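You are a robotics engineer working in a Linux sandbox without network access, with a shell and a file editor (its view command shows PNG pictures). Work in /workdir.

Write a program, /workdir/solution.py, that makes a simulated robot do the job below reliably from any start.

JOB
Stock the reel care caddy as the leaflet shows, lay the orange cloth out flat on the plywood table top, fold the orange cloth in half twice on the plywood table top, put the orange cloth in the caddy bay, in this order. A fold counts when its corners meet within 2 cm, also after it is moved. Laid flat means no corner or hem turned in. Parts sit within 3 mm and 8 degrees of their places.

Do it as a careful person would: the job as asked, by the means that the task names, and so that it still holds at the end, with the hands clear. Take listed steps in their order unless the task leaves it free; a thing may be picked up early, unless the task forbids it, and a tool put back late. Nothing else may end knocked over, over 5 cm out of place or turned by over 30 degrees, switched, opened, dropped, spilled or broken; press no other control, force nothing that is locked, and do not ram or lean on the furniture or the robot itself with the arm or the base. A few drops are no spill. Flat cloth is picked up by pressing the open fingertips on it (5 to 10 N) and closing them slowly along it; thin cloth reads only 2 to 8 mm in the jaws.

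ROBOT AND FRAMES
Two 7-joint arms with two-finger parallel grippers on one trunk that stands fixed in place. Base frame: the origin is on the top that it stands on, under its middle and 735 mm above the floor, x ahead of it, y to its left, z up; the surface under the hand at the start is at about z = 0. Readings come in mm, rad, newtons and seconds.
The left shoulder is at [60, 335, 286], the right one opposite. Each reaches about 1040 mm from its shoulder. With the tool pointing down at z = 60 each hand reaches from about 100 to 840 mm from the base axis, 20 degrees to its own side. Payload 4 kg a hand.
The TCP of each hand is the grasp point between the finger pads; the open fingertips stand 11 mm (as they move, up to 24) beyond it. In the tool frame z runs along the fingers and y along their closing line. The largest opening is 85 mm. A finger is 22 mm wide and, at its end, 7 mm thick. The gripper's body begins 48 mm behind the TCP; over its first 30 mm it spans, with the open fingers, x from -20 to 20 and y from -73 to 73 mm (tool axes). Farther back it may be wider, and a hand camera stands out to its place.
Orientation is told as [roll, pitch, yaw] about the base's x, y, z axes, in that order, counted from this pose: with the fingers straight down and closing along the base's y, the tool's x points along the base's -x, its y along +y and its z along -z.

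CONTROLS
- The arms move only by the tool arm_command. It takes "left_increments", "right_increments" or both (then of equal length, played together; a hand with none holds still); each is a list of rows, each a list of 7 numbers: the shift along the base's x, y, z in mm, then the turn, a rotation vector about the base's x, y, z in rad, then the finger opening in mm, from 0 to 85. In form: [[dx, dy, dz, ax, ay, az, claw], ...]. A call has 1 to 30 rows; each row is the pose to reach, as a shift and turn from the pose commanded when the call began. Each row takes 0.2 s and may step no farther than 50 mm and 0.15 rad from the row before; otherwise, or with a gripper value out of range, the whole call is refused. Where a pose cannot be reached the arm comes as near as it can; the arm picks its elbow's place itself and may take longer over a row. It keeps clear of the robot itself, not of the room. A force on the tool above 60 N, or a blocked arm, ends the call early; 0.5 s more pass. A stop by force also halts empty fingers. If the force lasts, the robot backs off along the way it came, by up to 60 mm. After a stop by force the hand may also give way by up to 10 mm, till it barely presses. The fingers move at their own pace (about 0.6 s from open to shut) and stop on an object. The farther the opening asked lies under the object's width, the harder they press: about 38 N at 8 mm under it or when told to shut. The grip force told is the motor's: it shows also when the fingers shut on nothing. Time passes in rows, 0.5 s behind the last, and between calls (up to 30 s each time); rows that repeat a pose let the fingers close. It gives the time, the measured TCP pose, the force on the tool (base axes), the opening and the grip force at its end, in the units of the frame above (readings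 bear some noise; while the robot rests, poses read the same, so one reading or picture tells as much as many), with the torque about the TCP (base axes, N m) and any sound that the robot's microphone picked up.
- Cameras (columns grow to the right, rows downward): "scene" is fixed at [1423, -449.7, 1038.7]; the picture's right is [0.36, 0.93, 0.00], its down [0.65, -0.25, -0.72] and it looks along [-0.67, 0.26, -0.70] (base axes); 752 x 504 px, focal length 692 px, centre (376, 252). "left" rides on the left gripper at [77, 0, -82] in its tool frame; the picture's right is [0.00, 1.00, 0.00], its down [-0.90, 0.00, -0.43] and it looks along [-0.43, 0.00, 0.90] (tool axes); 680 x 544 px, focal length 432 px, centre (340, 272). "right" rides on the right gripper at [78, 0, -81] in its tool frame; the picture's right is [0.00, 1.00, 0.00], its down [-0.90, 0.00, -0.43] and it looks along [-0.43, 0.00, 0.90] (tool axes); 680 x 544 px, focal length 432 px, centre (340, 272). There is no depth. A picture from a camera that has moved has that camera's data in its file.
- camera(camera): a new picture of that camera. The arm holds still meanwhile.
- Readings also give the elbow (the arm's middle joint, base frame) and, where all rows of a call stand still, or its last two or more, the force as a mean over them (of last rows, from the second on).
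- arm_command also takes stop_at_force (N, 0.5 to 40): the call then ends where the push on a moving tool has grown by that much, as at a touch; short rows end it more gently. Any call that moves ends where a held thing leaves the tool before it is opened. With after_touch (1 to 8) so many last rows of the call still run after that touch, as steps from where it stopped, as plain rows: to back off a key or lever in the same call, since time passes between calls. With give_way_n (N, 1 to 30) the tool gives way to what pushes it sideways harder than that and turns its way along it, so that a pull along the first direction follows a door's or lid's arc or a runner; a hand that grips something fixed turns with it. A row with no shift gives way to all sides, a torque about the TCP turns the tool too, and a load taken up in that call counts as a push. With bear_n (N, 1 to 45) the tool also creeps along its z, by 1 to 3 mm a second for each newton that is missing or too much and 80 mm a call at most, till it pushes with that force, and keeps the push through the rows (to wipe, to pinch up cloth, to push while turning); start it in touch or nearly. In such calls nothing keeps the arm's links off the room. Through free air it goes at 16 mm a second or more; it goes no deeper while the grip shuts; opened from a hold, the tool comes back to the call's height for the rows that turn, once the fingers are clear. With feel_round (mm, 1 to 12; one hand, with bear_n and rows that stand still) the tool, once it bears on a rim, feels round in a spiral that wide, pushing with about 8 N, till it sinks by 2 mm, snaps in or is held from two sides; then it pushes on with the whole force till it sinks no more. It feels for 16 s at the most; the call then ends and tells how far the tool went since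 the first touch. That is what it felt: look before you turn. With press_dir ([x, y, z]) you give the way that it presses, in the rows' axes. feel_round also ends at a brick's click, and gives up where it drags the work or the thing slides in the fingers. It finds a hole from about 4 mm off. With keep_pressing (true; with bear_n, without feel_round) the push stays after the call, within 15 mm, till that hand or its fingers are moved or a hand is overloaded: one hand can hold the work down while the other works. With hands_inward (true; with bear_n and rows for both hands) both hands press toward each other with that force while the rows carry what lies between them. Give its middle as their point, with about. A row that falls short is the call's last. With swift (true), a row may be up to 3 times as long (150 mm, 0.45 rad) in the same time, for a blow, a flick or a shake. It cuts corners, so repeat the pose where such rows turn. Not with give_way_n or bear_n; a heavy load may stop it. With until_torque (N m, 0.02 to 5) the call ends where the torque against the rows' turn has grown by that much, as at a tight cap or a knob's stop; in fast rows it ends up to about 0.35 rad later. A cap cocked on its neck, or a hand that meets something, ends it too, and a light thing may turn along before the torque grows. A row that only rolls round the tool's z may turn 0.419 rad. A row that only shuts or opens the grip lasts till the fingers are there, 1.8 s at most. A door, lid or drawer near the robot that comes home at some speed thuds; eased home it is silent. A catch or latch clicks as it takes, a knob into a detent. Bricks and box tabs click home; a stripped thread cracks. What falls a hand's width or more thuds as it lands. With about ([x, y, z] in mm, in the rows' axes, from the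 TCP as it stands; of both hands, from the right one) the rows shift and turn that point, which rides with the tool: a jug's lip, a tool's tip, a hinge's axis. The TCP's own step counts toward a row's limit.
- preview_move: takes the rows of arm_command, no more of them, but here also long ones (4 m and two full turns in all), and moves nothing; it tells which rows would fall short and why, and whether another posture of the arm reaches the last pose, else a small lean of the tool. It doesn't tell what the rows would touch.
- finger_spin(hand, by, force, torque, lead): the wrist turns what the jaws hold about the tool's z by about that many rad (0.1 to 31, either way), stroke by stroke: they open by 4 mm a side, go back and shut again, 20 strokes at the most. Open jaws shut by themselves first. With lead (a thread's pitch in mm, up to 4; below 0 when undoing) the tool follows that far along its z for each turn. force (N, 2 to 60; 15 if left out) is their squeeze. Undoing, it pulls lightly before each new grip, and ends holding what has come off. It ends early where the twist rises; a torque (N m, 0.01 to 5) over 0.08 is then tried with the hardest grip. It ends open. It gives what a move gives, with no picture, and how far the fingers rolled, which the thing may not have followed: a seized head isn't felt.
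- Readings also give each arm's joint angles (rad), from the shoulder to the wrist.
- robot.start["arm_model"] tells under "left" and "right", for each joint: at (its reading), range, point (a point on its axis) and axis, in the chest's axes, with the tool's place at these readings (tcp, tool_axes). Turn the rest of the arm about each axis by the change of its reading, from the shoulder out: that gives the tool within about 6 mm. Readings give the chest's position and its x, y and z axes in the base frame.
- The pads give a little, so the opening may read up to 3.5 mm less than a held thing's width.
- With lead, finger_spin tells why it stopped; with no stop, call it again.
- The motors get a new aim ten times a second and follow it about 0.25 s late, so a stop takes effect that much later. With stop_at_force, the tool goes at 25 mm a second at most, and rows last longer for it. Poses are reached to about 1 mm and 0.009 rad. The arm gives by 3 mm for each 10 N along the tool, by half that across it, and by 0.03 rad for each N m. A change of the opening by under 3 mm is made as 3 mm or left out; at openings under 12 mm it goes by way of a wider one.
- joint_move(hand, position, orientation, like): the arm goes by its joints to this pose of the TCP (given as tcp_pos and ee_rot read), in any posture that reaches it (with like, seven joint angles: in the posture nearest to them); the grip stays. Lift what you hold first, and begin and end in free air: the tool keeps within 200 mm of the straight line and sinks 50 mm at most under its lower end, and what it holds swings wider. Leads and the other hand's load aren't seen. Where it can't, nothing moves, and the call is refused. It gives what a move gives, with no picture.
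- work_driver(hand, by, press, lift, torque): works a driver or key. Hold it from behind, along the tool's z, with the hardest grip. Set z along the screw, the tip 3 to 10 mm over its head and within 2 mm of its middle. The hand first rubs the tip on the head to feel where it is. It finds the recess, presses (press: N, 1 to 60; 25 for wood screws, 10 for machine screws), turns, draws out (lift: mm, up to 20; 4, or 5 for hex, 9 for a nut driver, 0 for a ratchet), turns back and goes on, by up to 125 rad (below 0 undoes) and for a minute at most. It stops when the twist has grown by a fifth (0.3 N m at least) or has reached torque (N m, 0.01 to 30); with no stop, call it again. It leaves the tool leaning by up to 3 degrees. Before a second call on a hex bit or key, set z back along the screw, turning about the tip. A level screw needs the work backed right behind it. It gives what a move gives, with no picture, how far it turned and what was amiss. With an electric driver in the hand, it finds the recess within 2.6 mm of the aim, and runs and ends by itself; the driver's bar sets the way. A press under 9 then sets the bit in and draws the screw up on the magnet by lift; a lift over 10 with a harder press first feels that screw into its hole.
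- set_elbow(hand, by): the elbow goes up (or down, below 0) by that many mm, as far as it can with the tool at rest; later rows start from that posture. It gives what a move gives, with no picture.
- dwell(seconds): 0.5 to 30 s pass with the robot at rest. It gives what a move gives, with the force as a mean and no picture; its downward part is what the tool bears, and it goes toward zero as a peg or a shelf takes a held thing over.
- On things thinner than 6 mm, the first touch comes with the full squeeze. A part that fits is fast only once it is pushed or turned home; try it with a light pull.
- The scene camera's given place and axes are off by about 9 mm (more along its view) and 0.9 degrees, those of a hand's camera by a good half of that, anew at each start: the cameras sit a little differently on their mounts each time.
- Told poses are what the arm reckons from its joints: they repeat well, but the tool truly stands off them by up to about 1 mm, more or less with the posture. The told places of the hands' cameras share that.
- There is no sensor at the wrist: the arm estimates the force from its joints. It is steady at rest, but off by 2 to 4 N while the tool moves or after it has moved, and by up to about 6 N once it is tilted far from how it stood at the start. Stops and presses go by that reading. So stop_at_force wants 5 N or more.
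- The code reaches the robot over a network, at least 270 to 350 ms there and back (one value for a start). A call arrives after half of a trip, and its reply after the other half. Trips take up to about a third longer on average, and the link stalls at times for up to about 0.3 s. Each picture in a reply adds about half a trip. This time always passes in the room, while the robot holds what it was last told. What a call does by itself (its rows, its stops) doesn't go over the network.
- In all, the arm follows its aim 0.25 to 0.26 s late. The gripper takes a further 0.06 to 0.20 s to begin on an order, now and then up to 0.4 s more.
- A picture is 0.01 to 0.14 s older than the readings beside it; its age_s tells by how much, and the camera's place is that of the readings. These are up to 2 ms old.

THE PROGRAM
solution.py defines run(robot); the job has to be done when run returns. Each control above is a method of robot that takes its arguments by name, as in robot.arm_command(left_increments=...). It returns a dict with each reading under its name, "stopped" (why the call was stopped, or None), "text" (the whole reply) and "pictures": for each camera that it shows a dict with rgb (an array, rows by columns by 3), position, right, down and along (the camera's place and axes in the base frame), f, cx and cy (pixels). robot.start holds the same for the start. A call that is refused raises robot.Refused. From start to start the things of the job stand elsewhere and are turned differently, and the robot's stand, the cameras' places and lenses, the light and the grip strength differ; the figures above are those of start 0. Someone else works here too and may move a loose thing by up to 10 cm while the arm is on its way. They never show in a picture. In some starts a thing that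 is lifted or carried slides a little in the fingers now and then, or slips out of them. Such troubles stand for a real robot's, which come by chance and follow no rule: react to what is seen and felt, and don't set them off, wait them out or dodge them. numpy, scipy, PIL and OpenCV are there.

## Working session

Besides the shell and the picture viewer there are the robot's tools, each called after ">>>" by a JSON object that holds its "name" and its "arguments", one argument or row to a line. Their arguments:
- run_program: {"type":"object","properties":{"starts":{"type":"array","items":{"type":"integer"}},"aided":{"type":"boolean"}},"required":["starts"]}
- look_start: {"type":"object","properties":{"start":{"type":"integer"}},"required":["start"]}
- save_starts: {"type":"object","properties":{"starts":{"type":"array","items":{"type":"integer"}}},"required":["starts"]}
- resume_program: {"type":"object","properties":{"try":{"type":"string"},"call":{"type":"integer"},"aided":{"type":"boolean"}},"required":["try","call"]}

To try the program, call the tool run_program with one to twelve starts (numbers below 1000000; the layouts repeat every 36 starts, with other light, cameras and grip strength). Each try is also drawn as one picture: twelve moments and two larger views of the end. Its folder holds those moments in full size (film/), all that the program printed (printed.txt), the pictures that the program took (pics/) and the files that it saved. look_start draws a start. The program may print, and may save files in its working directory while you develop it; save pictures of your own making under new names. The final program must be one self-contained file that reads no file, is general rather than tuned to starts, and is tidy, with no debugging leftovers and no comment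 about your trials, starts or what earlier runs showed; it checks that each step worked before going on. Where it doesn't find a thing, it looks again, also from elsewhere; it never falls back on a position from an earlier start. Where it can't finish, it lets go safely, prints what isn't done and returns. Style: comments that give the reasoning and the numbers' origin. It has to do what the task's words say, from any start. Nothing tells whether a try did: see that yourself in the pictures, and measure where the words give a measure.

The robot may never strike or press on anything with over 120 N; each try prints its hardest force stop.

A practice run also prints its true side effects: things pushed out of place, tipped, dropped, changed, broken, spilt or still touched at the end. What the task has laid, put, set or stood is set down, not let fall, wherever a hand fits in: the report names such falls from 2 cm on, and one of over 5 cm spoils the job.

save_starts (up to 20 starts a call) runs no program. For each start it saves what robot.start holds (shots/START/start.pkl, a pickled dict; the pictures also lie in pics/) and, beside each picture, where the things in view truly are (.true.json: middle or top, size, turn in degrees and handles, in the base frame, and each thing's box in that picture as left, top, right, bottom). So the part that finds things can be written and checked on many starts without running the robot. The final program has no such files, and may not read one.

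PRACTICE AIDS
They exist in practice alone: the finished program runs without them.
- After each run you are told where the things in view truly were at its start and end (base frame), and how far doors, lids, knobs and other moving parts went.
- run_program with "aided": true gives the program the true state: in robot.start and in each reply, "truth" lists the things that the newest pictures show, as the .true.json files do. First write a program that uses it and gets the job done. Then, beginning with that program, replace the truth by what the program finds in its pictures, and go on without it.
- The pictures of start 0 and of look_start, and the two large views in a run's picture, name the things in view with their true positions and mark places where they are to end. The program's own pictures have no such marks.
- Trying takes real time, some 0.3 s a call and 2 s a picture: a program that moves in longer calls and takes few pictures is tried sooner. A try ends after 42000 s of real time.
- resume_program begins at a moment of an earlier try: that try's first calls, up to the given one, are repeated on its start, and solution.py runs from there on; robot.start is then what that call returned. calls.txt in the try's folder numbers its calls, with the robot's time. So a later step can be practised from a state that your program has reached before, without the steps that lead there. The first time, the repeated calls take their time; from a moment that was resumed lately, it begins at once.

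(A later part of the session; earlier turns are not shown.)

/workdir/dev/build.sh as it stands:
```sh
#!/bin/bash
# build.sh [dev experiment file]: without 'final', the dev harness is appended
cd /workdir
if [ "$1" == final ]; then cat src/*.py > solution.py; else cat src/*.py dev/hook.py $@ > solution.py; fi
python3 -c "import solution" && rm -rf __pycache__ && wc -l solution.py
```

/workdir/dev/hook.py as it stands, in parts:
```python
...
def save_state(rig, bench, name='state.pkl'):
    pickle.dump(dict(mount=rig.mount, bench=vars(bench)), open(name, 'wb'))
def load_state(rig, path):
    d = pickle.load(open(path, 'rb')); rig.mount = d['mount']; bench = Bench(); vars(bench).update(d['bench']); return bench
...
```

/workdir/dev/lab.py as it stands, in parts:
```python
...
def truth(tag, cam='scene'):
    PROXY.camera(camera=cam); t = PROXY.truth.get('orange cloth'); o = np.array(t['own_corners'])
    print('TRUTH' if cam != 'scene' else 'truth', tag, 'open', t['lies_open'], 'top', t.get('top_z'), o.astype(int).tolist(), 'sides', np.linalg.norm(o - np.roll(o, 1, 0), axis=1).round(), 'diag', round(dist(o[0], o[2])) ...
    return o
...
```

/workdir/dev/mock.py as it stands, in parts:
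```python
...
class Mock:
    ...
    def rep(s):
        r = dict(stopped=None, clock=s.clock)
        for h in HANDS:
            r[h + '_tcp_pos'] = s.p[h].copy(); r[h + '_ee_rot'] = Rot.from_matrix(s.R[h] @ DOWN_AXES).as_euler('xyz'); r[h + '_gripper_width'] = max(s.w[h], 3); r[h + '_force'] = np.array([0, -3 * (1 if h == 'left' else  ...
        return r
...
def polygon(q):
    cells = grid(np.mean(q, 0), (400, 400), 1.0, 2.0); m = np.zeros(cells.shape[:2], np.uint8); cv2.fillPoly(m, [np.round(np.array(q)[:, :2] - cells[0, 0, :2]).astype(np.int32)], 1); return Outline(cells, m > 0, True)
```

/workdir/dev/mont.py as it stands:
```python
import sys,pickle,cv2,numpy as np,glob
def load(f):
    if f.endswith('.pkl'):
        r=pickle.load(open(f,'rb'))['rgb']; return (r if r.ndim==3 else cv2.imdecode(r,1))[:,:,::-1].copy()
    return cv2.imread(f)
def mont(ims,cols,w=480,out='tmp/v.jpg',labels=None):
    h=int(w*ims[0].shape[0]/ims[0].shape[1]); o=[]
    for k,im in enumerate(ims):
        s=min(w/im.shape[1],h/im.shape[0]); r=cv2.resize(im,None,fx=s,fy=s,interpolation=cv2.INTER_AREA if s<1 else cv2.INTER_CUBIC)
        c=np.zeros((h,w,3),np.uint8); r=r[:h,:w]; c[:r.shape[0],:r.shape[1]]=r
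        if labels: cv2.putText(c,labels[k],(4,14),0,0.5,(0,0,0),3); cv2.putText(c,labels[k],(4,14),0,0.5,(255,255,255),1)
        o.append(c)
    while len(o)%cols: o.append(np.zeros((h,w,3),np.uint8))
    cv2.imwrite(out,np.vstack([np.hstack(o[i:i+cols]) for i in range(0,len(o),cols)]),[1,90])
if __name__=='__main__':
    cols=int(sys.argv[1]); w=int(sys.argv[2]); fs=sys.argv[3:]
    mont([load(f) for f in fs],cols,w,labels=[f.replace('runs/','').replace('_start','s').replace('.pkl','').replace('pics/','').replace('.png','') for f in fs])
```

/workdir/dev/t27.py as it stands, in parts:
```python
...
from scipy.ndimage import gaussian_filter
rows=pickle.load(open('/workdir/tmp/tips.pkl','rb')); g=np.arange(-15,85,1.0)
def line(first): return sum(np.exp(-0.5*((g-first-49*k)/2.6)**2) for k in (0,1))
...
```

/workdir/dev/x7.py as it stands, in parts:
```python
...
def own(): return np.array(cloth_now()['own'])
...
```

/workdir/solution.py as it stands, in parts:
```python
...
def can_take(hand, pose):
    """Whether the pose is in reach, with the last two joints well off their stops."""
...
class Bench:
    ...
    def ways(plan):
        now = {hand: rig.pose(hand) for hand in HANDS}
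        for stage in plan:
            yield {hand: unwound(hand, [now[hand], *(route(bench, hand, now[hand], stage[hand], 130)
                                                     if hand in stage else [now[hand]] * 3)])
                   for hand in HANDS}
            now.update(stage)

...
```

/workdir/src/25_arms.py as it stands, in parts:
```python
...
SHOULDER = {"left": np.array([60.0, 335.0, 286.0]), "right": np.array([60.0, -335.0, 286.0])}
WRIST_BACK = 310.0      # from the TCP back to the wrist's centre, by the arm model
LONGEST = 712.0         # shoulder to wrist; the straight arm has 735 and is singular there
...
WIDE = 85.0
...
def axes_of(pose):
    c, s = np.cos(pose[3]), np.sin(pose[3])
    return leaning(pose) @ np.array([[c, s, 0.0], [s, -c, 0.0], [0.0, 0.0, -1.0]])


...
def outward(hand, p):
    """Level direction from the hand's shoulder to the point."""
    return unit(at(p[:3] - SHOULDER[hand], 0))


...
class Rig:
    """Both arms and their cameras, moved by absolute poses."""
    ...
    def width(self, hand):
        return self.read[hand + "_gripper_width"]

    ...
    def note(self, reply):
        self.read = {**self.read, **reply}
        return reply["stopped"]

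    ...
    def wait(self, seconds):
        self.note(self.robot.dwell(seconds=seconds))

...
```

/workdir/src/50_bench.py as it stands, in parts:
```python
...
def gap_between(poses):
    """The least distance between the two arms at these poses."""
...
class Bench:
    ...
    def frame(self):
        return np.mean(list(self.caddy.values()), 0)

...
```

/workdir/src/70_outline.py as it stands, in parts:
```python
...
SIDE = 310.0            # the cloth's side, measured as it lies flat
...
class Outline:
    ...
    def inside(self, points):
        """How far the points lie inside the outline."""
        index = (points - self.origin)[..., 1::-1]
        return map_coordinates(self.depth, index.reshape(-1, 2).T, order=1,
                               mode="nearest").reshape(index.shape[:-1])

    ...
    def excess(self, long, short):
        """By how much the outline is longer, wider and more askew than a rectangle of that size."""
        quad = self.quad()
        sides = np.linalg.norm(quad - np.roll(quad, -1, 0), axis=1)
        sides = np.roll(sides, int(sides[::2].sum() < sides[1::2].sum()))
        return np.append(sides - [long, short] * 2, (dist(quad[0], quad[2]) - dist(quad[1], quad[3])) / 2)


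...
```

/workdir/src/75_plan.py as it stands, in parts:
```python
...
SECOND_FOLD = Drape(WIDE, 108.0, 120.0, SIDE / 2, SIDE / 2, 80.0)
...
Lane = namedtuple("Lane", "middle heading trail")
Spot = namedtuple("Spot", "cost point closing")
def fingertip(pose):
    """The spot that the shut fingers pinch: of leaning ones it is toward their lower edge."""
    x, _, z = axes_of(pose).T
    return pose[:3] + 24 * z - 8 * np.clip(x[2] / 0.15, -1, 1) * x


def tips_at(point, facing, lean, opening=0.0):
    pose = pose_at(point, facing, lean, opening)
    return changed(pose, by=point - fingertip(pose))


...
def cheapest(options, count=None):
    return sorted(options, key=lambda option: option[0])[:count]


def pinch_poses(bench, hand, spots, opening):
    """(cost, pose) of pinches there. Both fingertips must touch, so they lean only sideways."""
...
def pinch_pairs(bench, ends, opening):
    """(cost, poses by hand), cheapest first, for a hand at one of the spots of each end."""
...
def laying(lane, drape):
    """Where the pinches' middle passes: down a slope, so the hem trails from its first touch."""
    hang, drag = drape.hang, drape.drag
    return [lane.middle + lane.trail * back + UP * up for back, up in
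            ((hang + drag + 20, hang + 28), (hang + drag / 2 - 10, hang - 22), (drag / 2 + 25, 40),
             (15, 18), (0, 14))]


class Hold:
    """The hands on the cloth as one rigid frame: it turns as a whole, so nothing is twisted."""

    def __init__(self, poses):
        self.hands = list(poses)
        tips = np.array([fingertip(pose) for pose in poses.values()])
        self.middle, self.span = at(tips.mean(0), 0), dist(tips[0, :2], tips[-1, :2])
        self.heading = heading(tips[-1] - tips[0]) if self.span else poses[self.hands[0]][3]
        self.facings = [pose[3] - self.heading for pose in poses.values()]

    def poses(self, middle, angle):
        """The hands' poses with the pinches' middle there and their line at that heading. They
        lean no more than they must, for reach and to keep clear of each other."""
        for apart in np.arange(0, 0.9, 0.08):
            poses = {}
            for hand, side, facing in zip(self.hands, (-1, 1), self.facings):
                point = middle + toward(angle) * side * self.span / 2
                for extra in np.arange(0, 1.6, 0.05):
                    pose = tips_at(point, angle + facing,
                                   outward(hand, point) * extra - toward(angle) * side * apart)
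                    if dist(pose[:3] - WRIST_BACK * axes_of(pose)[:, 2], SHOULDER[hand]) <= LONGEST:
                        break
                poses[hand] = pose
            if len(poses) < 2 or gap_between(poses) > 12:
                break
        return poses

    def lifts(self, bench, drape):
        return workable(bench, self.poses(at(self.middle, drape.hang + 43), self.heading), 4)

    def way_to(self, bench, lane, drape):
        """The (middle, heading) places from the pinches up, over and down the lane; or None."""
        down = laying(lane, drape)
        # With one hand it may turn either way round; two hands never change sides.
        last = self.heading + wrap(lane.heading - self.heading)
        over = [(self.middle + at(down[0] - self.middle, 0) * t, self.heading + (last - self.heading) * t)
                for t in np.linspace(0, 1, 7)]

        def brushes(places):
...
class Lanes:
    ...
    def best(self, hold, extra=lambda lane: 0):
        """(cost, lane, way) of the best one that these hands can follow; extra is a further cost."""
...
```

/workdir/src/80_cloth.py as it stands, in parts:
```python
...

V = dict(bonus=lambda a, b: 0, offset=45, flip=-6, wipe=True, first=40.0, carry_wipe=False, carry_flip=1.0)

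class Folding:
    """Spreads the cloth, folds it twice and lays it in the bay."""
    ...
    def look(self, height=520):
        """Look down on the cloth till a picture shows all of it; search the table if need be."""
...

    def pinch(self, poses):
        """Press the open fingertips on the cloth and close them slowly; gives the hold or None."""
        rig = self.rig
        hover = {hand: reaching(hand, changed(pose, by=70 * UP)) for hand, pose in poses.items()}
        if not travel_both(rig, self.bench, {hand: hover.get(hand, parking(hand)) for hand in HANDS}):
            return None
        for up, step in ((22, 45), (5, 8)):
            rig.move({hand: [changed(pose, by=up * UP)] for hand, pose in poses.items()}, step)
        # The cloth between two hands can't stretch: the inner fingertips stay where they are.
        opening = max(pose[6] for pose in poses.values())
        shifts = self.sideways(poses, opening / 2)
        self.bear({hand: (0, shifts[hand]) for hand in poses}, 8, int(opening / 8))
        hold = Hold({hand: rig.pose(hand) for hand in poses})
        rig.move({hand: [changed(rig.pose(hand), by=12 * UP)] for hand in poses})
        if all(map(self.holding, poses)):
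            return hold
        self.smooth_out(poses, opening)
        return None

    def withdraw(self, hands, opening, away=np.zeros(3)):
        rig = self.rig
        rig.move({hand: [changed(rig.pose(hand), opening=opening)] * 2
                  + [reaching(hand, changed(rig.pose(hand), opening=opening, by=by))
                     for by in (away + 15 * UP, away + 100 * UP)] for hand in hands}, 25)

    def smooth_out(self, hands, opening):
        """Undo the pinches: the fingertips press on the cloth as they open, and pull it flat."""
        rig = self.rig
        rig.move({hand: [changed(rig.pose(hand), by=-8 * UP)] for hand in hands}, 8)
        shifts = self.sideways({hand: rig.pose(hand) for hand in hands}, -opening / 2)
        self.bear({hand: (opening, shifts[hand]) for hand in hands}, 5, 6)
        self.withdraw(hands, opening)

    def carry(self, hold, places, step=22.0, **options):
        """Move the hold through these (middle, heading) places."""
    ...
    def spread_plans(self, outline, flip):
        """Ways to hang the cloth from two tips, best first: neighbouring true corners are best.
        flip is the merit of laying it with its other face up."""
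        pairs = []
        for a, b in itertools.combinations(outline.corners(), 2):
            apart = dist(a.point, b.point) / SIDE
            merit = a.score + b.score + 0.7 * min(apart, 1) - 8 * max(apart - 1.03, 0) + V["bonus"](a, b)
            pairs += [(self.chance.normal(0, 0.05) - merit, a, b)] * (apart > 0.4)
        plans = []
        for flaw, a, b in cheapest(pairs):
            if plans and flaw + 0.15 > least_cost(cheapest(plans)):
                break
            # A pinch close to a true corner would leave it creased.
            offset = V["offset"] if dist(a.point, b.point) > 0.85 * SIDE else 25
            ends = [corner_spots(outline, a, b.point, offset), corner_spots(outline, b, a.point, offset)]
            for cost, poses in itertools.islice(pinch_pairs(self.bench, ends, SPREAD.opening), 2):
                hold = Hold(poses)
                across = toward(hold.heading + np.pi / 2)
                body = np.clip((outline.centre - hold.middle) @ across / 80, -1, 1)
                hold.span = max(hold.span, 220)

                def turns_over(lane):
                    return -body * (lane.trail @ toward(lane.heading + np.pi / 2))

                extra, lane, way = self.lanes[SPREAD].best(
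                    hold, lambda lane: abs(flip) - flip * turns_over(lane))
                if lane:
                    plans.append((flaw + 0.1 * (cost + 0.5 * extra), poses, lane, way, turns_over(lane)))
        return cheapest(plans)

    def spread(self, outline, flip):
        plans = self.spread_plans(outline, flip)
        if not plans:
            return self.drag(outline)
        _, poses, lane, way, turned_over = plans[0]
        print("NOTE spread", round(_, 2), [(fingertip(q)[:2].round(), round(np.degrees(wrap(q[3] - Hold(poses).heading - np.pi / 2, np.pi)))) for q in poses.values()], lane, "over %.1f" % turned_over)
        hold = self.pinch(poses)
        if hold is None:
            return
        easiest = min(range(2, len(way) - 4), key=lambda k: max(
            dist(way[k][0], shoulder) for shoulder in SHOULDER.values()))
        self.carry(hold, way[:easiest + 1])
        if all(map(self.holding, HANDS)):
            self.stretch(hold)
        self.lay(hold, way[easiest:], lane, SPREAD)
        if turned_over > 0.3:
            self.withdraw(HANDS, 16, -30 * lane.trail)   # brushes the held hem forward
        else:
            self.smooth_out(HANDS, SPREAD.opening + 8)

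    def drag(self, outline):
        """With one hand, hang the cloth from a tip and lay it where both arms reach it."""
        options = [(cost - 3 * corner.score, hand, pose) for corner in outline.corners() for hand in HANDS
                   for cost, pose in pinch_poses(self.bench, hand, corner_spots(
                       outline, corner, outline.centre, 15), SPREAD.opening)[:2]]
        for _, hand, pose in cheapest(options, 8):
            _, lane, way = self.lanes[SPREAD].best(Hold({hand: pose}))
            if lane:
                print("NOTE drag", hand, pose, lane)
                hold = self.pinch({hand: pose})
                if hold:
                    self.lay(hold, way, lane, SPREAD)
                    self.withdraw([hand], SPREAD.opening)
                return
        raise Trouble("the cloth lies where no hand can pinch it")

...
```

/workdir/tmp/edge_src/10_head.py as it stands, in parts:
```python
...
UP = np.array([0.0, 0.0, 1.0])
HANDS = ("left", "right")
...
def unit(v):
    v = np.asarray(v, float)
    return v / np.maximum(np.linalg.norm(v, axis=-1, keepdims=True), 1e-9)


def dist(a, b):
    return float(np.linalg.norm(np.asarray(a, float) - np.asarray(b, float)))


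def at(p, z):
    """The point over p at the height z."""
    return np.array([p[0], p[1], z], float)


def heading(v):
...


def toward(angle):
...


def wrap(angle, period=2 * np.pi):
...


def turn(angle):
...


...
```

```bash
cd /workdir; cat dev/labx.py | head -50; grep -n -B2 -A22 'self.edge' tmp/edge_src/50_bench.py | sed -n 1,70p; cat dev/raw.py dev/seq.py; sed -n 50,60p runs/033_start6/calls.txt | cut -c1-200; grep -h '"look"' runs/033_start*/log.txt | python3 -c "
import sys,json,numpy as np
for l in sys.stdin:
    e=json.loads(l[3:]); o=np.array(e['own'])
    if e['open']>=0.97: print(e['open'],np.linalg.norm(o-np.roll(o,-1,0),axis=1).round(),round(np.linalg.norm(o[0]-o[2])),round(np.linalg.norm(o[1]-o[3])),o[:,2])
"
```

```text
def own():
    return np.array(PROXY.truth['orange cloth']['own_corners'])
def peek(tag, trail=None):
    RIG.robot.camera(camera='scene'); t = PROXY.truth['orange cloth']; o = own(); D = np.linalg.norm(o[:, None] - o, axis=2)
    r = o - o.mean(0)
    if trail is not None: r = r @ np.array([trail, np.cross(UP, trail), UP]).T
    print('TRUTH %-14s' % tag, 'max %2d' % D.max(), 'x', r[:, 0].round().astype(int).tolist(), 'y', r[:, 1].round().astype(int).tolist(), 'z', o[:, 2].astype(int).tolist(), 'at', o.mean(0)[:2].round().tolist(), 'top', t['top_z'], 'w', [round(RIG.width(h), 1) for h in HANDS])
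def resume_rig(robot, run='010_start24'):
    global RIG
    rig = RIG = Rig(robot); bench = load_state(rig, f'/workdir/runs/{run}/state.pkl'); save_state(rig, bench)
    for hand in HANDS: rig.opening[hand] = 85.0 if rig.width(hand) > 80 else 0.0 if rig.width(hand) < 12 else rig.width(hand)
    return rig, bench
57-        self.top = np.zeros(self.cells.shape[:2], bool)
58-        self.room = None      # distance of each cell from the border of the free top
59:        self.edge = None      # a point on the table's edge in front of the bay, and the way in
60-        self.leaflet = None   # its two ends in u and its foot in v
61-
62-    def frame(self):
63-        return np.mean(list(self.caddy.values()), 0)
64-
65-    def add_view(self, hand, view):
66-        """Plywood and cloth are warmer than the labels; the floor and the leaflet are not."""
67-        pixels = view.project(self.cells)
68-        tones = cv2.GaussianBlur(view.sample(view.tones(self.white[hand]), pixels), (0, 0), 1)
69-        warm = (tones[..., 0] + tones[..., 1] > 0.13) & (tones[..., 2] > -1.3) & view.sees(pixels)
70-        warm = cv2.morphologyEx(warm.astype(np.uint8), cv2.MORPH_OPEN, np.ones((5, 5), np.uint8))
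71-        labels = cv2.connectedComponents(warm, connectivity=4)[1]
72-        self.top |= (labels == np.bincount(labels[warm > 0], minlength=1).argmax()) & (warm > 0)
73-        local = from_base(self.frame(), self.cells)[..., :2]
74-        caddy = (np.abs(local) < CADDY_HALF).all(-1)
75-        free = binary_fill_holes(self.top | caddy) & ~caddy
76-        self.room = CELL * (distance_transform_edt(free) - distance_transform_edt(~free))
77-        # The leaflet is what covers the top behind the rack; its ends are sought from outside.
78-        def first_covered(u, v):
79-            line = np.column_stack(np.broadcast_arrays(u, v, 0))
80-            return line[(self.room_at(to_base(self.frame(), line)) < 0).argmax()]
81-
--
100-                    for a, b in itertools.combinations(marks, 2)), key=np.sum)
101-        middle, along, _ = fit_line(marks[near])
102:        self.edge = middle, np.cross(UP, along)
103-        return near.sum() > 12 and along @ toward(self.frame()[2]) > 0.95
104-
105-    def shift_caddy(self, hand, pose):
106-        change = pose - self.caddy[hand]
107-        self.caddy = {hand: old + change for hand, old in self.caddy.items()}
108-
109-    def check_caddy(self, hand, view):
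110-        """Correct the caddy's pose by a few mm from a close view; False if it isn't there."""
111-        share, pose, _ = fit_rack(view, self.caddy[hand])
112-        if share > 0.1:
113-            self.shift_caddy(hand, pose)
114-        return share > 0.1
115-
116-    def follow_caddy(self, hand, view):
117-        """Find the caddy anew in a view from above: it stands loose, and someone may move it."""
118-        for half, spread in ((180, 0.05), (300, 0.6)):
119-            share, pose, _ = refind_rack(view, self.caddy[hand], half, spread)
120-            if share > 0.4:
121-                self.shift_caddy(hand, pose)
122-                return True
123-        return False
124-
"""raw.py run cols width n...: raw pictures side by side"""
exec(open('/workdir/dev/load.py').read())
d='runs/'+sys.argv[1]; cols,w=int(sys.argv[2]),int(sys.argv[3]); ims=[]
for n in sys.argv[4:]:
    p=pic_of(f'{d}/c{int(n):03d}.pkl'); im=p['rgb']
    if p['cam']=='scene':
        t=[x for x in p['truth'] if x['name']=='orange cloth'][0]; q=np.array(t['centre'])+[0,0,30]-p['position']; u,v=[int(c+p['f']*(q@p[k])/(q@p['along'])) for c,k in((p['cx'],'right'),(p['cy'],'down'))]
        im=cv2.getRectSubPix(np.ascontiguousarray(im),(225,180),(u,v))
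    im=cv2.resize(im,(w,int(w*.8))); cv2.putText(im,n,(3,14),0,0.5,(0,0,0),1); ims.append(im)
while len(ims)%cols: ims.append(ims[0]*0)
cv2.imwrite('tmp/v.jpg',np.vstack([np.hstack(ims[k:k+cols]) for k in range(0,len(ims),cols)])[...,::-1],[1,88])
"""seq.py cols size runs...: rectified views at each look, with true corners and the pinches that followed"""
exec(open('/workdir/dev/load.py').read())
import json,re
cols,size=int(sys.argv[1]),int(sys.argv[2]); ims=[]
for r in sys.argv[3:]:
    r,_,rng=r.partition(':'); d='runs/'+r; items=[]
    for l in open(d+'/log.txt'):
        if l.startswith('EV '):
            e=json.loads(l[3:])
            if e['kind']=='look': items.append([e,[],''])
        elif l.startswith('NOTE spread'):
            pts=[(float(a),float(b),float(c)) for a,b,c in re.findall(r'\(array\(\[ *(-?[\d.]+), *(-?[\d.]+)\]\), (-?\d+)\)',l)]
            items[-1][1]=pts; items[-1][2]=l.split('over')[-1].strip()
        elif l.startswith('NOTE sweep'):
            a=[float(x) for x in re.findall(r'-?[\d.]+',l)]; items[-1][1].append((a[0],a[1],None))
    if rng: a,b=map(int,rng.split('-')); items=items[a:b]
    for e,pts,txt in items:
        v,p,b=view_of(d,e['n']); o=np.array(e['own']); c=np.mean(e['quad'],0); H=230
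        cells=grid(c,(H,H),2*H/size,2)[:size,:size]; im=np.ascontiguousarray(v.sample(v.rgb,v.project(cells)))
        px=lambda q:tuple(((np.array(q[:2])-cells[0,0,:2])*size/(2*H)).astype(int).tolist())
        for k,q in enumerate(o): cv2.circle(im,px(q),4,(0,0,255),-1)
        if len(pts)==2 and pts[0][2] is not None:
            hd=heading(np.subtract(pts[1][:2],pts[0][:2]))
            for q in pts:
                w=toward(hd+np.radians(q[2]))[:2]*20; cv2.line(im,px(q[:2]-w),px(q[:2]+w),(0,255,0),2)
        else:
            for q in pts: cv2.circle(im,px(q),7,(255,0,255),1)
        im=np.ascontiguousarray(im[::-1])
        for k,q in enumerate(o): x,y=px(q); cv2.putText(im,str(k),(x+5,size-y),0,0.45,(0,0,255),1)
        cv2.putText(im,'%s #%d %.2f %s'%(r[9:],e['n'],e['open'],txt),(3,14),0,0.45,(0,0,0),1); ims.append(im)
while len(ims)%cols: ims.append(ims[0]*0)
cv2.imwrite('tmp/v.jpg',np.vstack([np.hstack(ims[k:k+cols]) for k in range(0,len(ims),cols)])[...,::-1],[1,88])
50 162.0 s arm_command
51 166.0 s arm_command
52 168.5 s arm_command
53 172.4 s arm_command
54 172.8 s camera
55 175.0 s arm_command
56 175.4 s camera
57 182.0 s arm_command
58 183.5 s arm_command
59 185.2 s arm_command
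60 191.2 s arm_command
0.97 [308. 304. 286. 295.] 436 407 [ 3.  1. 11. 23.]
0.97 [304. 304. 290. 295.] 434 409 [ 3.  1. 11. 23.]
0.97 [304. 304. 290. 295.] 434 409 [ 3.  1. 11. 23.]
0.99 [311. 313. 290. 284.] 445 400 [7. 1. 2. 1.]
0.99 [311. 313. 288. 284.] 445 398 [7. 1. 2. 1.]
0.99 [311. 313. 288. 284.] 445 398 [7. 1. 2. 1.]
0.97 [304. 311. 308. 285.] 441 412 [1. 2. 1. 5.]
0.97 [306. 294. 292. 301.] 433 408 [ 2. 25.  9. 15.]
0.99 [310. 303. 302. 311.] 439 427 [ 1. 22.  8. 12.]
```

```bash
cd /workdir; python3 - <<'E'
import re
p='src/75_plan.py'; s=open(p).read()
a=s.index('class Hold:'); b=s.index('    def lifts(self')
s=s[:a]+'''class Hold:
    """The hands on the cloth as one frame. A rigid hold keeps the leans of its pinches and only
    nods about their line; otherwise the hands lean as little as they can."""

    def __init__(self, poses, rigid=True):
        self.hands, self.rigid = list(poses), rigid
        tips = np.array([fingertip(pose) for pose in poses.values()])
        self.middle, self.span = at(tips.mean(0), 0), dist(tips[0, :2], tips[-1, :2])
        self.heading = heading(tips[-1] - tips[0]) if self.span else poses[self.hands[0]][3]
        self.facings = [pose[3] - self.heading for pose in poses.values()]
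        self.leans = [turn(-self.heading) @ at(pose[4:6], 0) * rigid for pose in poses.values()]

    def poses(self, middle, angle):
        """The hands' poses with the pinches' middle there and their line at that heading."""
        along, across = toward(angle), toward(angle + np.pi / 2)
        for apart in [0] if self.rigid else np.arange(0, 0.9, 0.08):
            poses = {}
            for hand, side, facing, lean in zip(self.hands, (-1, 1), self.facings, self.leans):
                point = middle + along * side * self.span / 2
                way = outward(hand, point)
                way = across * np.sign(across @ way) if self.rigid else way
                for extra in np.arange(0, 1.3, 0.05):
                    pose = tips_at(point, angle + facing, turn(angle) @ lean + way * extra - along * side * apart)
                    if dist(pose[:3] - WRIST_BACK * axes_of(pose)[:, 2], SHOULDER[hand]) <= LONGEST:
                        break
                poses[hand] = pose
            if len(poses) < 2 or gap_between(poses) > 12:
                break
        return poses

'''+s[b:]
open(p,'w').write(s)
p='src/80_cloth.py'; s=open(p).read()
s=s.replace('offset=45','offset=26')
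s=s.replace('''    def pinch(self, poses):''','''    def pinch(self, poses, rigid=True):''').replace('hold = Hold({hand: rig.pose(hand) for hand in poses})','hold = Hold({hand: rig.pose(hand) for hand in poses}, rigid)')
s=s.replace('''                hold = Hold(poses)
                across''','''                hold = Hold(poses, False)
                across''').replace('''        hold = self.pinch(poses)
        if hold is None:
            return
        easiest''','''        hold = self.pinch(poses, False)
        if hold is None:
            return
        easiest''').replace('best(Hold({hand: pose}))','best(Hold({hand: pose}, False))').replace('hold = self.pinch({hand: pose})','hold = self.pinch({hand: pose}, False)')
open(p,'w').write(s)
E
cat > dev/laby.py <<'E'
def peek(tag, trail=None, cam='scene'):
    RIG.note(RIG.robot.camera(camera=cam)); t = PROXY.truth['orange cloth']; o = own(); D = np.linalg.norm(o[:, None] - o, axis=2)
    r = o - o.mean(0)
    if trail is not None: r = r @ np.array([trail, np.cross(UP, trail), UP]).T
    print('TRUTH #%d %-12s' % (PROXY.n, tag), 'gaps', sorted(int(D[i, j]) for i in range(4) for j in range(i)), 'x', r[:, 0].round().astype(int).tolist(), 'y', r[:, 1].round().astype(int).tolist(), 'z', o[:, 2].astype(int).tolist(), 'at', o.mean(0)[:2].round().tolist(), 'top', t['top_z'], 'open', t['lies_open'], 'w', [round(RIG.width(h), 1) for h in HANDS])
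def resume_rig(robot, run):
    global RIG
    rig = RIG = Rig(robot); bench = load_state(rig, f'/workdir/runs/{run}/state.pkl'); save_state(rig, bench)
    for hand in HANDS: rig.opening[hand] = 85.0 if rig.width(hand) > 80 else 0.0 if rig.width(hand) < 12 else rig.width(hand)
    F = Folding.__new__(Folding); F.rig, F.bench, F.spot, F.lane = rig, bench, None, None
    return rig, bench, F
def hem_pinches(bench, outline, quad, offset=27, inset=13):
    options = []
    for a, b in zip(quad, np.roll(quad, -1, 0)):
        along = unit(at(b - a, 0)); inward = np.cross(UP, along); ends = []
        for corner, way in ((a, along), (b, -along)):
            spots = [at(corner, 0) + way * (offset + k) + inward * (inset + k / 2) for k in range(0, 30, 2)]
            ends.append([Spot(0, next((p for p in spots if outline.inside(p - way * 23) > 2), spots[-1]), heading(along))])
        options += [(cost, poses, a, b) for cost, poses in itertools.islice(pinch_pairs(bench, ends, 40.0), 6)
                    if all(toward(q[3]) @ inward < 0 for q in poses.values()) and (poses['right'][:3] - poses['left'][:3])[1] < -150]
    return cheapest(options)
def lay_fold(F, outline, end, trail, look=True):
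    rig, bench = F.rig, F.bench
    cost, poses, a, b = hem_pinches(bench, outline, outline.quad())[0]; print('NOTE layfold', cost, poses, a, b)
    hold = F.pinch(poses); peek('pinched')
    along = unit(at(b - a, 0)); inward = np.cross(UP, along); rel = hold.middle - at((a + b) / 2, 0)
    offs = rel @ along, rel @ inward, wrap(hold.heading - heading(along)); print('offs', offs, hold.span)
    hd = hold.heading + wrap(heading(trail) - heading(inward)); m0, h0 = hold.middle, hold.heading
    P = lambda s, z: (end + trail * s + UP * z, hd)
    F.carry(hold, [(at(m0, 40), h0), (at(m0, 170), h0), P(-105, 328)]); rig.wait(0.5); peek('hang')
    F.carry(hold, [P(-95, 312), P(-20, 280), P(213, 145), P(140, 132)], step=20)
    for h in HANDS: peek('lower', None, h)
    o = own(); low = o[np.argsort(o[:, 2])[:2]]; side = np.cross(trail, UP)
    low = low[np.argsort(low @ side)]; print('low', low, dist(*low))
    al = unit(at(low[1] - low[0], 0)); inw = np.cross(UP, al)
    end2 = at(low.mean(0), 0) + al * offs[0] + inw * offs[1]; hd2 = hd + wrap(heading(al) + offs[2] - hd)
    F.carry(hold, [(end2 + inw * s + UP * z, hd2) for s, z in ((135, 128), (90, 103), (45, 62), (12, 25), (0, 14))], step=18); peek('laid')
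    F.smooth_out(HANDS, 48); F.spot = end2 + inw * 70
def mid_pinch(F, outline, hand='right', shift=0.0):
    quad = outline.quad(); k = int(dist(quad[0], quad[1]) < dist(quad[1], quad[2])); a, b, c, d = np.roll(quad, -k, 0)
    along = unit(at(b + c - a - d, 0)); print('strip', quad[:, :2].round().tolist())
    pose = pinch_poses(F.bench, hand, [Spot(0, at(quad.mean(0), 0) + np.cross(UP, along) * shift, heading(along))], WIDE)[0][1]; print('NOTE pinch2', pose)
    return F.pinch({hand: pose})
E
cat > dev/l1.py <<'E'
def dev_run(robot):
    rig, bench, F = resume_rig(robot, '033_start6'); F.spot = np.array([772., -95, 0]); X, Y = np.eye(3)[:2]
    ol = F.look(); peek('flat'); print(ol.quad())
    lay_fold(F, ol, np.array([785., -40, 0]), -X)
    ol = F.look(360); peek('fold1'); print(ol.excess(SIDE, SIDE / 2))
    hold = mid_pinch(F, ol); peek('pinched2')
    F.carry(hold, [(at(hold.middle, z), hold.heading) for z in (40, 170)]); hd = hold.heading - wrap(hold.heading, np.pi)
    for kind in ('plain', 'comb', 'plain', 'comb'):
        if kind == 'plain':
            end = np.array([690., -120, 0]); way = laying(Lane(end, 0, -Y), SECOND_FOLD)
            F.carry(hold, [(at(way[0], 170), hd)]); rig.wait(0.5); peek('hang', -Y); F.carry(hold, [(p, hd) for p in way], step=18)
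        else:
            F.carry(hold, [(np.array([690, -330, 170.]), hd), (np.array([445, -455, 170.]), hd), (np.array([445, -455, 40.]), hd)]); peek('hang', -Y)
            F.carry(hold, [(np.array([445, y, z], float), hd) for y, z in ((-400, 25), (-300, 20), (-230, 14))], step=18)
        peek(kind, -Y); last = hold.middle
        if kind == 'comb' and 'seen' in locals(): break
        if kind == 'comb': seen = 1
        F.carry(hold, [(last - Y * 30 + UP * 60, hd), (at(last - Y * 80, 170), hd)])
    F.withdraw(['right'], 42, 12 * Y); F.spot = at(last - 60 * Y, 0); ol = F.look(280); peek('fold2', -Y); print(ol.excess(SIDE / 2, SIDE / 2), ol.quad())
E
dev/build.sh dev/laby.py dev/l1.py; grep -n "def own" dev/hook.py
```

```text
2100 solution.py
```

>>> {"name": "resume_program", "arguments": {
  "try": "033_start6",
  "call": 56,
  "aided": true
}}

```text
start 6: the program ran to its end; ended at 182 s after 5 calls; force stops 0; side effects: none; picture: runs/034_start6/film.png
truly, at the start (base frame, mm): grease jar middle [515.0, -77.0, 32.0], turned 42.0 degrees; polish jar middle [375.0, -77.0, 36.0], turned -42.0 degrees; cleaner bottle middle [445.0, -80.0, 52.0], turned 0.0 degrees; reel oil bottle middle [540.0, 8.0, 49.0], turned 57.0 degrees; swab tube middle [413.0, 6.0, 49.0], turned -19.0 degrees; wax stick middle [350.0, 3.0, 40.0], turned -57.0 degrees; graphite tube middle [477.0, 10.0, 46.0], turned 19.0 degrees; orange cloth middle [926.0, 34.0, 25.0], its own corners [[885.0, -52.0, 20.0], [950.0, -12.0, 3.0], [981.0, -16.0, 15.0], [807.0, 85.0, 1.0]], 24% lying open; plywood table top top [445.0, -2.0, 0.0], turned 0.0 degrees; caddy bay top [445.0, -28.0, 8.0], turned 0.0 degrees; caddy leaflet middle [471.0, 262.0, 133.0],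 turned -5.0 degrees; reel care caddy middle [445.0, -2.0, 14.0], turned 0.0 degrees
truly, at the end (base frame, mm): grease jar middle [515.0, -77.0, 32.0], turned 42.0 degrees; polish jar middle [375.0, -77.0, 36.0], turned -42.0 degrees; cleaner bottle middle [445.0, -80.0, 52.0], turned 0.0 degrees; reel oil bottle middle [540.0, 8.0, 49.0], turned 57.0 degrees; swab tube middle [413.0, 6.0, 49.0], turned -19.0 degrees; wax stick middle [350.0, 3.0, 40.0], turned -57.0 degrees; graphite tube middle [477.0, 10.0, 46.0], turned 19.0 degrees; orange cloth middle [767.0, -70.0, 2.0], its own corners [[920.0, -227.0, 11.0], [920.0, 80.0, 10.0], [606.0, 85.0, 1.0], [623.0, -225.0, 1.0]], 96% lying open; plywood table top top [445.0, -2.0, 0.0], turned 0.0 degrees; caddy bay top [445.0, -28.0, 8.0], turned 0.0 degrees; caddy leaflet middle [471.0, 262.0, 133.0], turned -5.0 degrees
^^^^^
  File "solution.py", line 2040, in peek
    RIG.note(RIG.robot.camera(camera=cam)); t = PROXY.truth['orange cloth']; o = own(); D = np.linalg.norm(o[:, None] - o, axis=2)
                                                                                 ^^^
NameError: name 'own' is not defined
```

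```bash
cd /workdir; cat dev/mock.py dev/t39.py dev/load.py | cut -c1-260; sed -i '1i def own(): return np.array(PROXY.truth["orange cloth"]["own_corners"])' dev/laby.py
```

```text
exec(open('/workdir/dev/load.py').read())
class Mock:
    class Refused(Exception): pass
    def __init__(s):
        s.st = {}; s.clock = 0; s.n = 0; s.p = {h: parking(h)[:3].copy() for h in HANDS}; s.R = {h: axes_of(parking(h)) for h in HANDS}; s.w = dict.fromkeys(HANDS, 85.0); s.start = s.rep(); s.worst = []
    def rep(s):
        r = dict(stopped=None, clock=s.clock)
        for h in HANDS:
            r[h + '_tcp_pos'] = s.p[h].copy(); r[h + '_ee_rot'] = Rot.from_matrix(s.R[h] @ DOWN_AXES).as_euler('xyz'); r[h + '_gripper_width'] = max(s.w[h], 3); r[h + '_force'] = np.array([0, -3 * (1 if h == 'left' else -1), 0.]); r[h + '_grip_force'] = 30
        return r
    def arm_command(s, **k):
        s.n += 1; n = 0
        for h in HANDS:
            rows = k.get(h + '_increments')
            if rows:
                rows = np.array(rows); n = len(rows); assert n <= 30
                prev = np.zeros(7)
                for r in rows:
                    assert dist(r[:3], prev[:3]) <= 50, (r, prev); assert (Rot.from_rotvec(r[3:6]) * Rot.from_rotvec(prev[3:6]).inv()).magnitude() <= 0.15, (r, prev); assert 0 <= r[6] <= 85; prev = r
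                if 'stop_at_force' in k and len(k) > 2: rows = rows[:max(1, n // 3)]
                s.p[h] = s.p[h] + rows[-1][:3]; s.R[h] = Rot.from_rotvec(rows[-1][3:6]).as_matrix() @ s.R[h]; s.w[h] = rows[-1][6]
        s.clock += 0.2 * n + 0.9; return s.rep()
    def dwell(s, seconds): s.clock += seconds + 0.4; return s.rep()
def polygon(q):
    cells = grid(np.mean(q, 0), (400, 400), 1.0, 2.0); m = np.zeros(cells.shape[:2], np.uint8); cv2.fillPoly(m, [np.round(np.array(q)[:, :2] - cells[0, 0, :2]).astype(np.int32)], 1); return Outline(cells, m > 0, True)
exec(open('/workdir/dev/mock.py').read())
import json
class P: n=0; truth={}
PROXY=P(); exec(open('dev/x7.py').read()); Rig.look=lambda s,h:None
for s in map(int, sys.argv[1:]):
    d = f'runs/010_start{s}'; m, b = state_of(d); robot = Mock(); RIG = rig = Rig(robot); t = time.time(); F = Folding(rig, b); print('== start', s); V['bonus']=bonus
    for f in sorted(glob.glob(d + '/c*.pkl')):
        v, p, _ = view_of(d, int(f[-7:-4])); tr = [x for x in p['truth'] or [] if x['name'] == 'orange cloth']
        if p['cam'] != 'scene' and tr:
            ol = see_cloth(v, b, p['cam'], np.array(tr[0]['own_corners']).mean(0)); PROXY.truth['orange cloth']=tr[0]
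            if ol is not None and ol.whole: break
    def lap(tag):
        global t; print('   >>', tag, 'clock %.0f calls %d cpu %.1f' % (robot.clock, robot.n, time.time() - t)); t = time.time()
    lap('setup'); F.spread(ol, -6); lap('spread')
    print(F.fold(polygon(laid_quad(F.lane, SPREAD)), FIRST_FOLD)); lap('fold1'); print(F.fold(polygon(laid_quad(F.lane, FIRST_FOLD)), SECOND_FOLD)); lap('fold2')
    for op,c in (('notchH',2),('notchH',3),('notch',2),('gatherH',3),('T1',2),('T2',2)):
        q=laid_quad(F.lane, SECOND_FOLD); PROXY.truth['orange cloth']['own_corners']=[q[c]]*4; print((transfer if op[0] == 'T' else jog)(F, polygon(q), op)); lap(op)
import glob,pickle,time,os,sys
for f in sorted(glob.glob('/workdir/src/[1-8]*.py')): exec(compile(open(f).read(),f,'exec'))
np.set_printoptions(precision=2,suppress=True,linewidth=190)
def pic_of(path):
    p=pickle.load(open(path,'rb'))
    if p['rgb'].ndim<3: p['rgb']=cv2.imdecode(p['rgb'],1)
    return p
def state_of(d):
    s=pickle.load(open(d+'/state.pkl','rb')); b=Bench(); vars(b).update(s['bench']); return s['mount'],b
def view_of(d,n):
    m,b=state_of(d); p=pic_of(f'{d}/c{n:03d}.pkl'); return View(p,m.get(p['cam'],np.zeros(6))),p,b
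sys.path.insert(0,'/workdir/dev')
from mont import mont
```

```bash
cd /workdir; cat > dev/dry.py <<'E'
"""dry.py: the lab in solution.py against the mock; args: quads as python list of (x0,x1,y0,y1)"""
exec(open('/workdir/dev/mock.py').read())
exec(open('/workdir/solution.py').read()); os.chdir('/workdir/tmp')
quads=[[(a,c),(b,c),(b,d),(a,d)] for a,b,c,d in eval(sys.argv[1])]
def _l(self,*a,**k): return polygon(np.array([at(p,2) for p in (quads.pop(0) if len(quads)>1 else quads[0])]))
Folding.look=_l
class P: n=0; truth={'orange cloth':dict(own_corners=[[790,-195,1],[790,115,1],[650,60,130],[650,-150,130]],top_z=1,lies_open=1)}
PROXY=P(); Mock.camera=lambda s,camera:s.rep(); m=Mock()
_mv=Rig.move
def mv(self,ways,*a,**k):
    for h,w in ways.items():
        for q in w:
            if not can_take(h,q): print('!! cannot take',h,q)
    return _mv(self,ways,*a,**k)
Rig.move=mv
dev_run(m); print('clock',m.clock,'calls',m.n)
E
dev/build.sh dev/laby.py dev/l1.py; python3 dev/dry.py "[(612,922,-227,83),(625,790,-195,115),(366,524,-370,-210)]" | grep -v TRUTH
```

```text
2101 solution.py
[[ 612.   83.    2.]
 [ 612. -227.    2.]
 [ 922. -227.    2.]
 [ 922.   83.    2.]]
NOTE layfold 2.3322658141448818 {'left': array([898.89,  56.  ,  24.65,  -0.  ,   0.73,  -0.  ,  40.  ]), 'right': array([ 904.8 , -200.  ,   25.52,   -0.  ,    0.49,   -0.  ,   40.  ])} [ 922. -227.    2.] [922.  83.   2.]
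!! cannot take right [ 904.8  -200.     47.52   -0.      0.49   -0.     40.  ]
!! cannot take right [ 904.8  -196.     31.37   -0.      0.49   -0.     32.  ]
!! cannot take right [ 904.8  -192.     31.95   -0.      0.49   -0.     24.  ]
!! cannot take right [ 904.8  -188.     32.28   -0.      0.49   -0.     16.  ]
!! cannot take right [ 904.8  -184.     32.35   -0.      0.49   -0.      8.  ]
!! cannot take right [ 904.8  -180.01   32.35   -0.      0.49   -0.      0.  ]
!! cannot take right [ 904.8  -180.01   32.35   -0.      0.49   -0.      0.  ]
!! cannot take right [ 904.8  -180.01   32.35   -0.      0.49   -0.      0.  ]
!! cannot take right [ 904.8  -180.01   44.35   -0.      0.49   -0.      0.  ]
offs (np.float64(1.154879967775903e-14), np.float64(13.0), -3.141592653589793) 216.01065565849086
low [[ 790 -195    1]
 [ 790  115    1]] 310.0
[-0.  9. -0.  9.  0.]
strip [[626.0, 115.0], [626.0, -195.0], [789.0, -195.0], [790.0, 115.0]]
NOTE pinch2 [707.5 -40.   12.   -0.    0.    0.   85. ]
!! cannot take right [707.5 -40.   34.   -0.    0.    0.   85. ]
!! cannot take right [707.5  -40.    22.23  -0.     0.     0.    68.  ]
!! cannot take right [707.5  -40.    24.34  -0.     0.     0.    59.5 ]
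!! cannot take right [707.5  -40.    26.12  -0.     0.     0.    51.  ]
!! cannot take right [707.5  -40.    27.56  -0.     0.     0.    42.5 ]
!! cannot take right [707.5  -40.    28.67  -0.     0.     0.    34.  ]
!! cannot take right [707.5  -40.    29.44  -0.     0.     0.    25.5 ]
!! cannot take right [707.5  -40.    29.89  -0.     0.     0.    17.  ]
!! cannot take right [707.5 -40.   30.   -0.    0.    0.    8.5]
!! cannot take right [707.5 -40.   30.   -0.    0.    0.    0. ]
!! cannot take right [707.5 -40.   30.   -0.    0.    0.    0. ]
!! cannot take right [707.5 -40.   30.   -0.    0.    0.    0. ]
!! cannot take right [707.5 -40.   42.   -0.    0.    0.    0. ]
[5. 3. 5. 3. 0.] [[ 366. -210.    2.]
 [ 366. -370.    2.]
 [ 524. -370.    2.]
 [ 524. -210.    2.]]
clock 101.80000000000003 calls 29
```

>>> {"name": "resume_program", "arguments": {
  "try": "033_start6",
  "call": 56,
  "aided": true
}}

```text
start 6: the program ran to its end; ended at 311 s after 61 calls; force stops 0; side effects: none; picture: runs/035_start6/film.png
truly, at the start (base frame, mm): grease jar middle [515.0, -77.0, 32.0], turned 42.0 degrees; polish jar middle [375.0, -77.0, 36.0], turned -42.0 degrees; cleaner bottle middle [445.0, -80.0, 52.0], turned 0.0 degrees; reel oil bottle middle [540.0, 8.0, 49.0], turned 57.0 degrees; swab tube middle [413.0, 6.0, 49.0], turned -19.0 degrees; wax stick middle [350.0, 3.0, 40.0], turned -57.0 degrees; graphite tube middle [477.0, 10.0, 46.0], turned 19.0 degrees; orange cloth middle [926.0, 34.0, 25.0], its own corners [[885.0, -52.0, 20.0], [950.0, -12.0, 3.0], [981.0, -16.0, 15.0], [807.0, 85.0, 1.0]], 24% lying open; plywood table top top [445.0, -2.0, 0.0], turned 0.0 degrees; caddy bay top [445.0, -28.0, 8.0],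 turned 0.0 degrees; caddy leaflet middle [471.0, 262.0, 133.0], turned -5.0 degrees; reel care caddy middle [445.0, -2.0, 14.0], turned 0.0 degrees
truly, at the end (base frame, mm): grease jar middle [515.0, -77.0, 32.0], turned 42.0 degrees; polish jar middle [375.0, -77.0, 36.0], turned -42.0 degrees; cleaner bottle middle [445.0, -80.0, 52.0], turned 0.0 degrees; reel oil bottle middle [540.0, 8.0, 49.0], turned 57.0 degrees; swab tube middle [413.0, 6.0, 49.0], turned -19.0 degrees; wax stick middle [350.0, 3.0, 40.0], turned -57.0 degrees; graphite tube middle [477.0, 10.0, 46.0], turned 19.0 degrees; orange cloth middle [446.0, -272.0, 7.0], its own corners [[450.0, -352.0, 10.0], [520.0, -330.0, 1.0], [518.0, -344.0, 1.0], [505.0, -356.0, 2.0]], 25% lying open; plywood table top top [445.0, -2.0, 0.0], turned 0.0 degrees; caddy bay top [445.0, -28.0, 8.0], turned 0.0 degrees; caddy leaflet middle [471.0, 262.0, 133.0], turned -5.0 degrees
```

```bash
cd /workdir; cat > dev/tl.sh <<'E'
#!/bin/bash
d=$(ls -d /workdir/runs/* | tail -1); echo $d; grep -v '^  #[0-9]* picture' $d/log.txt | awk '!/^  #/ || /STOP|TXT|REFUSED/' | sed 's/np.float64//g; s/array//g; s/  */ /g' | cut -c1-${1:-230}
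E
chmod +x dev/tl.sh; dev/tl.sh
```

```text
/workdir/runs/035_start6
TRUTH #5 flat gaps [297, 307, 310, 314, 425, 442] x [153, 153, -161, -144] y [-155, 152, 157, -153] z [11, 10, 1, 1] at [767.0, -72.0] top 15.0 open 0.96 w [85.2, 84.9]
[[ 615.28 -218.6 2. ]
 [ 923.65 -229.67 2. ]
 [ 922.43 80.65 2. ]
 [ 613.43 88.24 2. ]]
NOTE layfold 2.7353278771435843 {'left': ([899.42, 53.56, 24.65, 0. , 0.73, 0. , 40. ]), 'right': ([ 903.33, -202.75, 25.27, 0. , 0.61, 0. , 40. ])} [ 923.65 -229.67 2. ] [922.43 80.65 2. ]
TRUTH #11 pinched gaps [247, 306, 308, 314, 408, 421] x [154, 151, -155, -151] y [-126, 121, 160, -154] z [1, 1, 1, 1] at [769.0, -71.0] top 21.0 open 0.93 w [2.7, 2.7]
offs ((-0.41666769747585464), (10.804353584744593), -3.1395957382161743) 218.81770104642555
TRUTH #14 hang gaps [225, 259, 264, 298, 365, 371] x [16, 13, -14, -15] y [-117, 108, 153, -145] z [311, 312, 58, 50] at [889.0, -34.0] top 342.0 open 0.18 w [2.7, 2.7]
TRUTH #16 lower gaps [146, 149, 227, 296, 310, 310] x [-42, -42, 40, 45] y [-118, 109, 160, -150] z [115, 117, 3, 1] at [699.0, -34.0] top 147.0 open 0.48 w [2.7, 2.7]
TRUTH #17 lower gaps [146, 149, 228, 296, 310, 311] x [-42, -42, 40, 45] y [-119, 109, 160, -150] z [115, 117, 3, 1] at [699.0, -34.0] top 147.0 open 0.48 w [2.7, 2.7]
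low [[ 744. -184. 1.]
 [ 739. 126. 3.]] 310.0467706653304
TRUTH #19 laid gaps [33, 35, 246, 279, 281, 314] x [1, -1, -1, 2] y [-122, 124, 156, -158] z [3, 4, 4, 1] at [741.0, -28.0] top 28.0 open 0.5 w [2.7, 2.7]
TRUTH #27 fold1 gaps [3, 8, 310, 313, 317, 320] x [2, -2, -3, 3] y [-159, 154, 161, -156] z [2, 6, 2, 1] at [742.0, -27.0] top 14.0 open 0.5 w [85.2, 85.2]
[7.63 2.3 9.69 4.62 0.12]
strip [[584.0, 130.0], [590.0, -188.0], [747.0, -186.0], [743.0, 133.0]]
NOTE pinch2 [666.11 -27.79 12. 0.02 0. 0. 85. ]
TRUTH #33 pinched2 gaps [2, 14, 224, 224, 238, 238] x [6, -5, -6, 6] y [-116, 108, 122, -116] z [3, 6, 2, 1] at [747.0, -26.0] top 47.0 open 0.39 w [85.2, 3.9]
TRUTH #37 hang gaps [16, 57, 65, 66, 106, 114] x [60, -38, -42, 18] y [-28, 14, 20, -6] z [76, 69, 54, 42] at [752.0, -352.0] top 202.0 open 0.11 w [85.2, 3.9]
TRUTH #39 plain gaps [16, 20, 23, 25, 36, 36] x [-6, -17, 3, 19] y [18, -5, -4, -9] z [1, 1, 1, 1] at [772.0, -227.0] top 48.0 open 0.22 w [85.2, 3.9]
TRUTH #42 hang gaps [15, 46, 52, 63, 95, 95] x [53, -31, -26, 4] y [-29, 17, 22, -9] z [-57, -62, -76, -92] at [508.0, -471.0] top 72.0 open 0.11 w [85.2, 3.9]
TRUTH #44 comb gaps [14, 15, 27, 56, 67, 70] x [8, -16, -1, 9] y [-47, 19, 19, 9] z [11, 1, 1, 3] at [501.0, -346.0] top 53.0 open 0.21 w [85.2, 3.9]
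TRUTH #48 hang gaps [13, 54, 54, 55, 90, 97] x [47, -28, -32, 12] y [-34, 17, 22, -5] z [67, 66, 54, 36] at [750.0, -350.0] top 202.0 open 0.11 w [85.2, 3.9]
TRUTH #50 plain gaps [13, 17, 31, 62, 67, 75] x [12, -18, -5, 12] y [-49, 20, 16, 13] z [9, 1, 1, 5] at [747.0, -233.0] top 52.0 open 0.21 w [85.2, 3.9]
TRUTH #53 hang gaps [13, 50, 56, 57, 90, 95] x [45, -28, -32, 14] y [-34, 19, 22, -7] z [-64, -64, -76, -93] at [504.0, -467.0] top 71.0 open 0.11 w [85.2, 3.9]
TRUTH #55 comb gaps [14, 17, 29, 55, 68, 73] x [7, -16, -2, 10] y [-48, 21, 19, 7] z [9, 1, 1, 2] at [499.0, -346.0] top 53.0 open 0.21 w [85.2, 3.9]
TRUTH #61 fold2 gaps [14, 17, 30, 55, 69, 73] x [6, -16, -2, 10] y [-48, 22, 20, 7] z [10, 1, 1, 2] at [498.0, -346.0] top 41.0 open 0.25 w [85.2, 85.2]
[ 6.2 -3.4 -2.04 -4.73 -0.34] [[ 367.01 -350.9 2. ]
 [ 518.54 -355.36 2. ]
 [ 526.04 -202.58 2. ]
 [ 376.3 -189.97 2. ]]
```

```bash
cd /workdir; python3 dev/raw.py 035_start6 4 380 16 17 26 33 37 39 42 60
```

```text
(no output)
```

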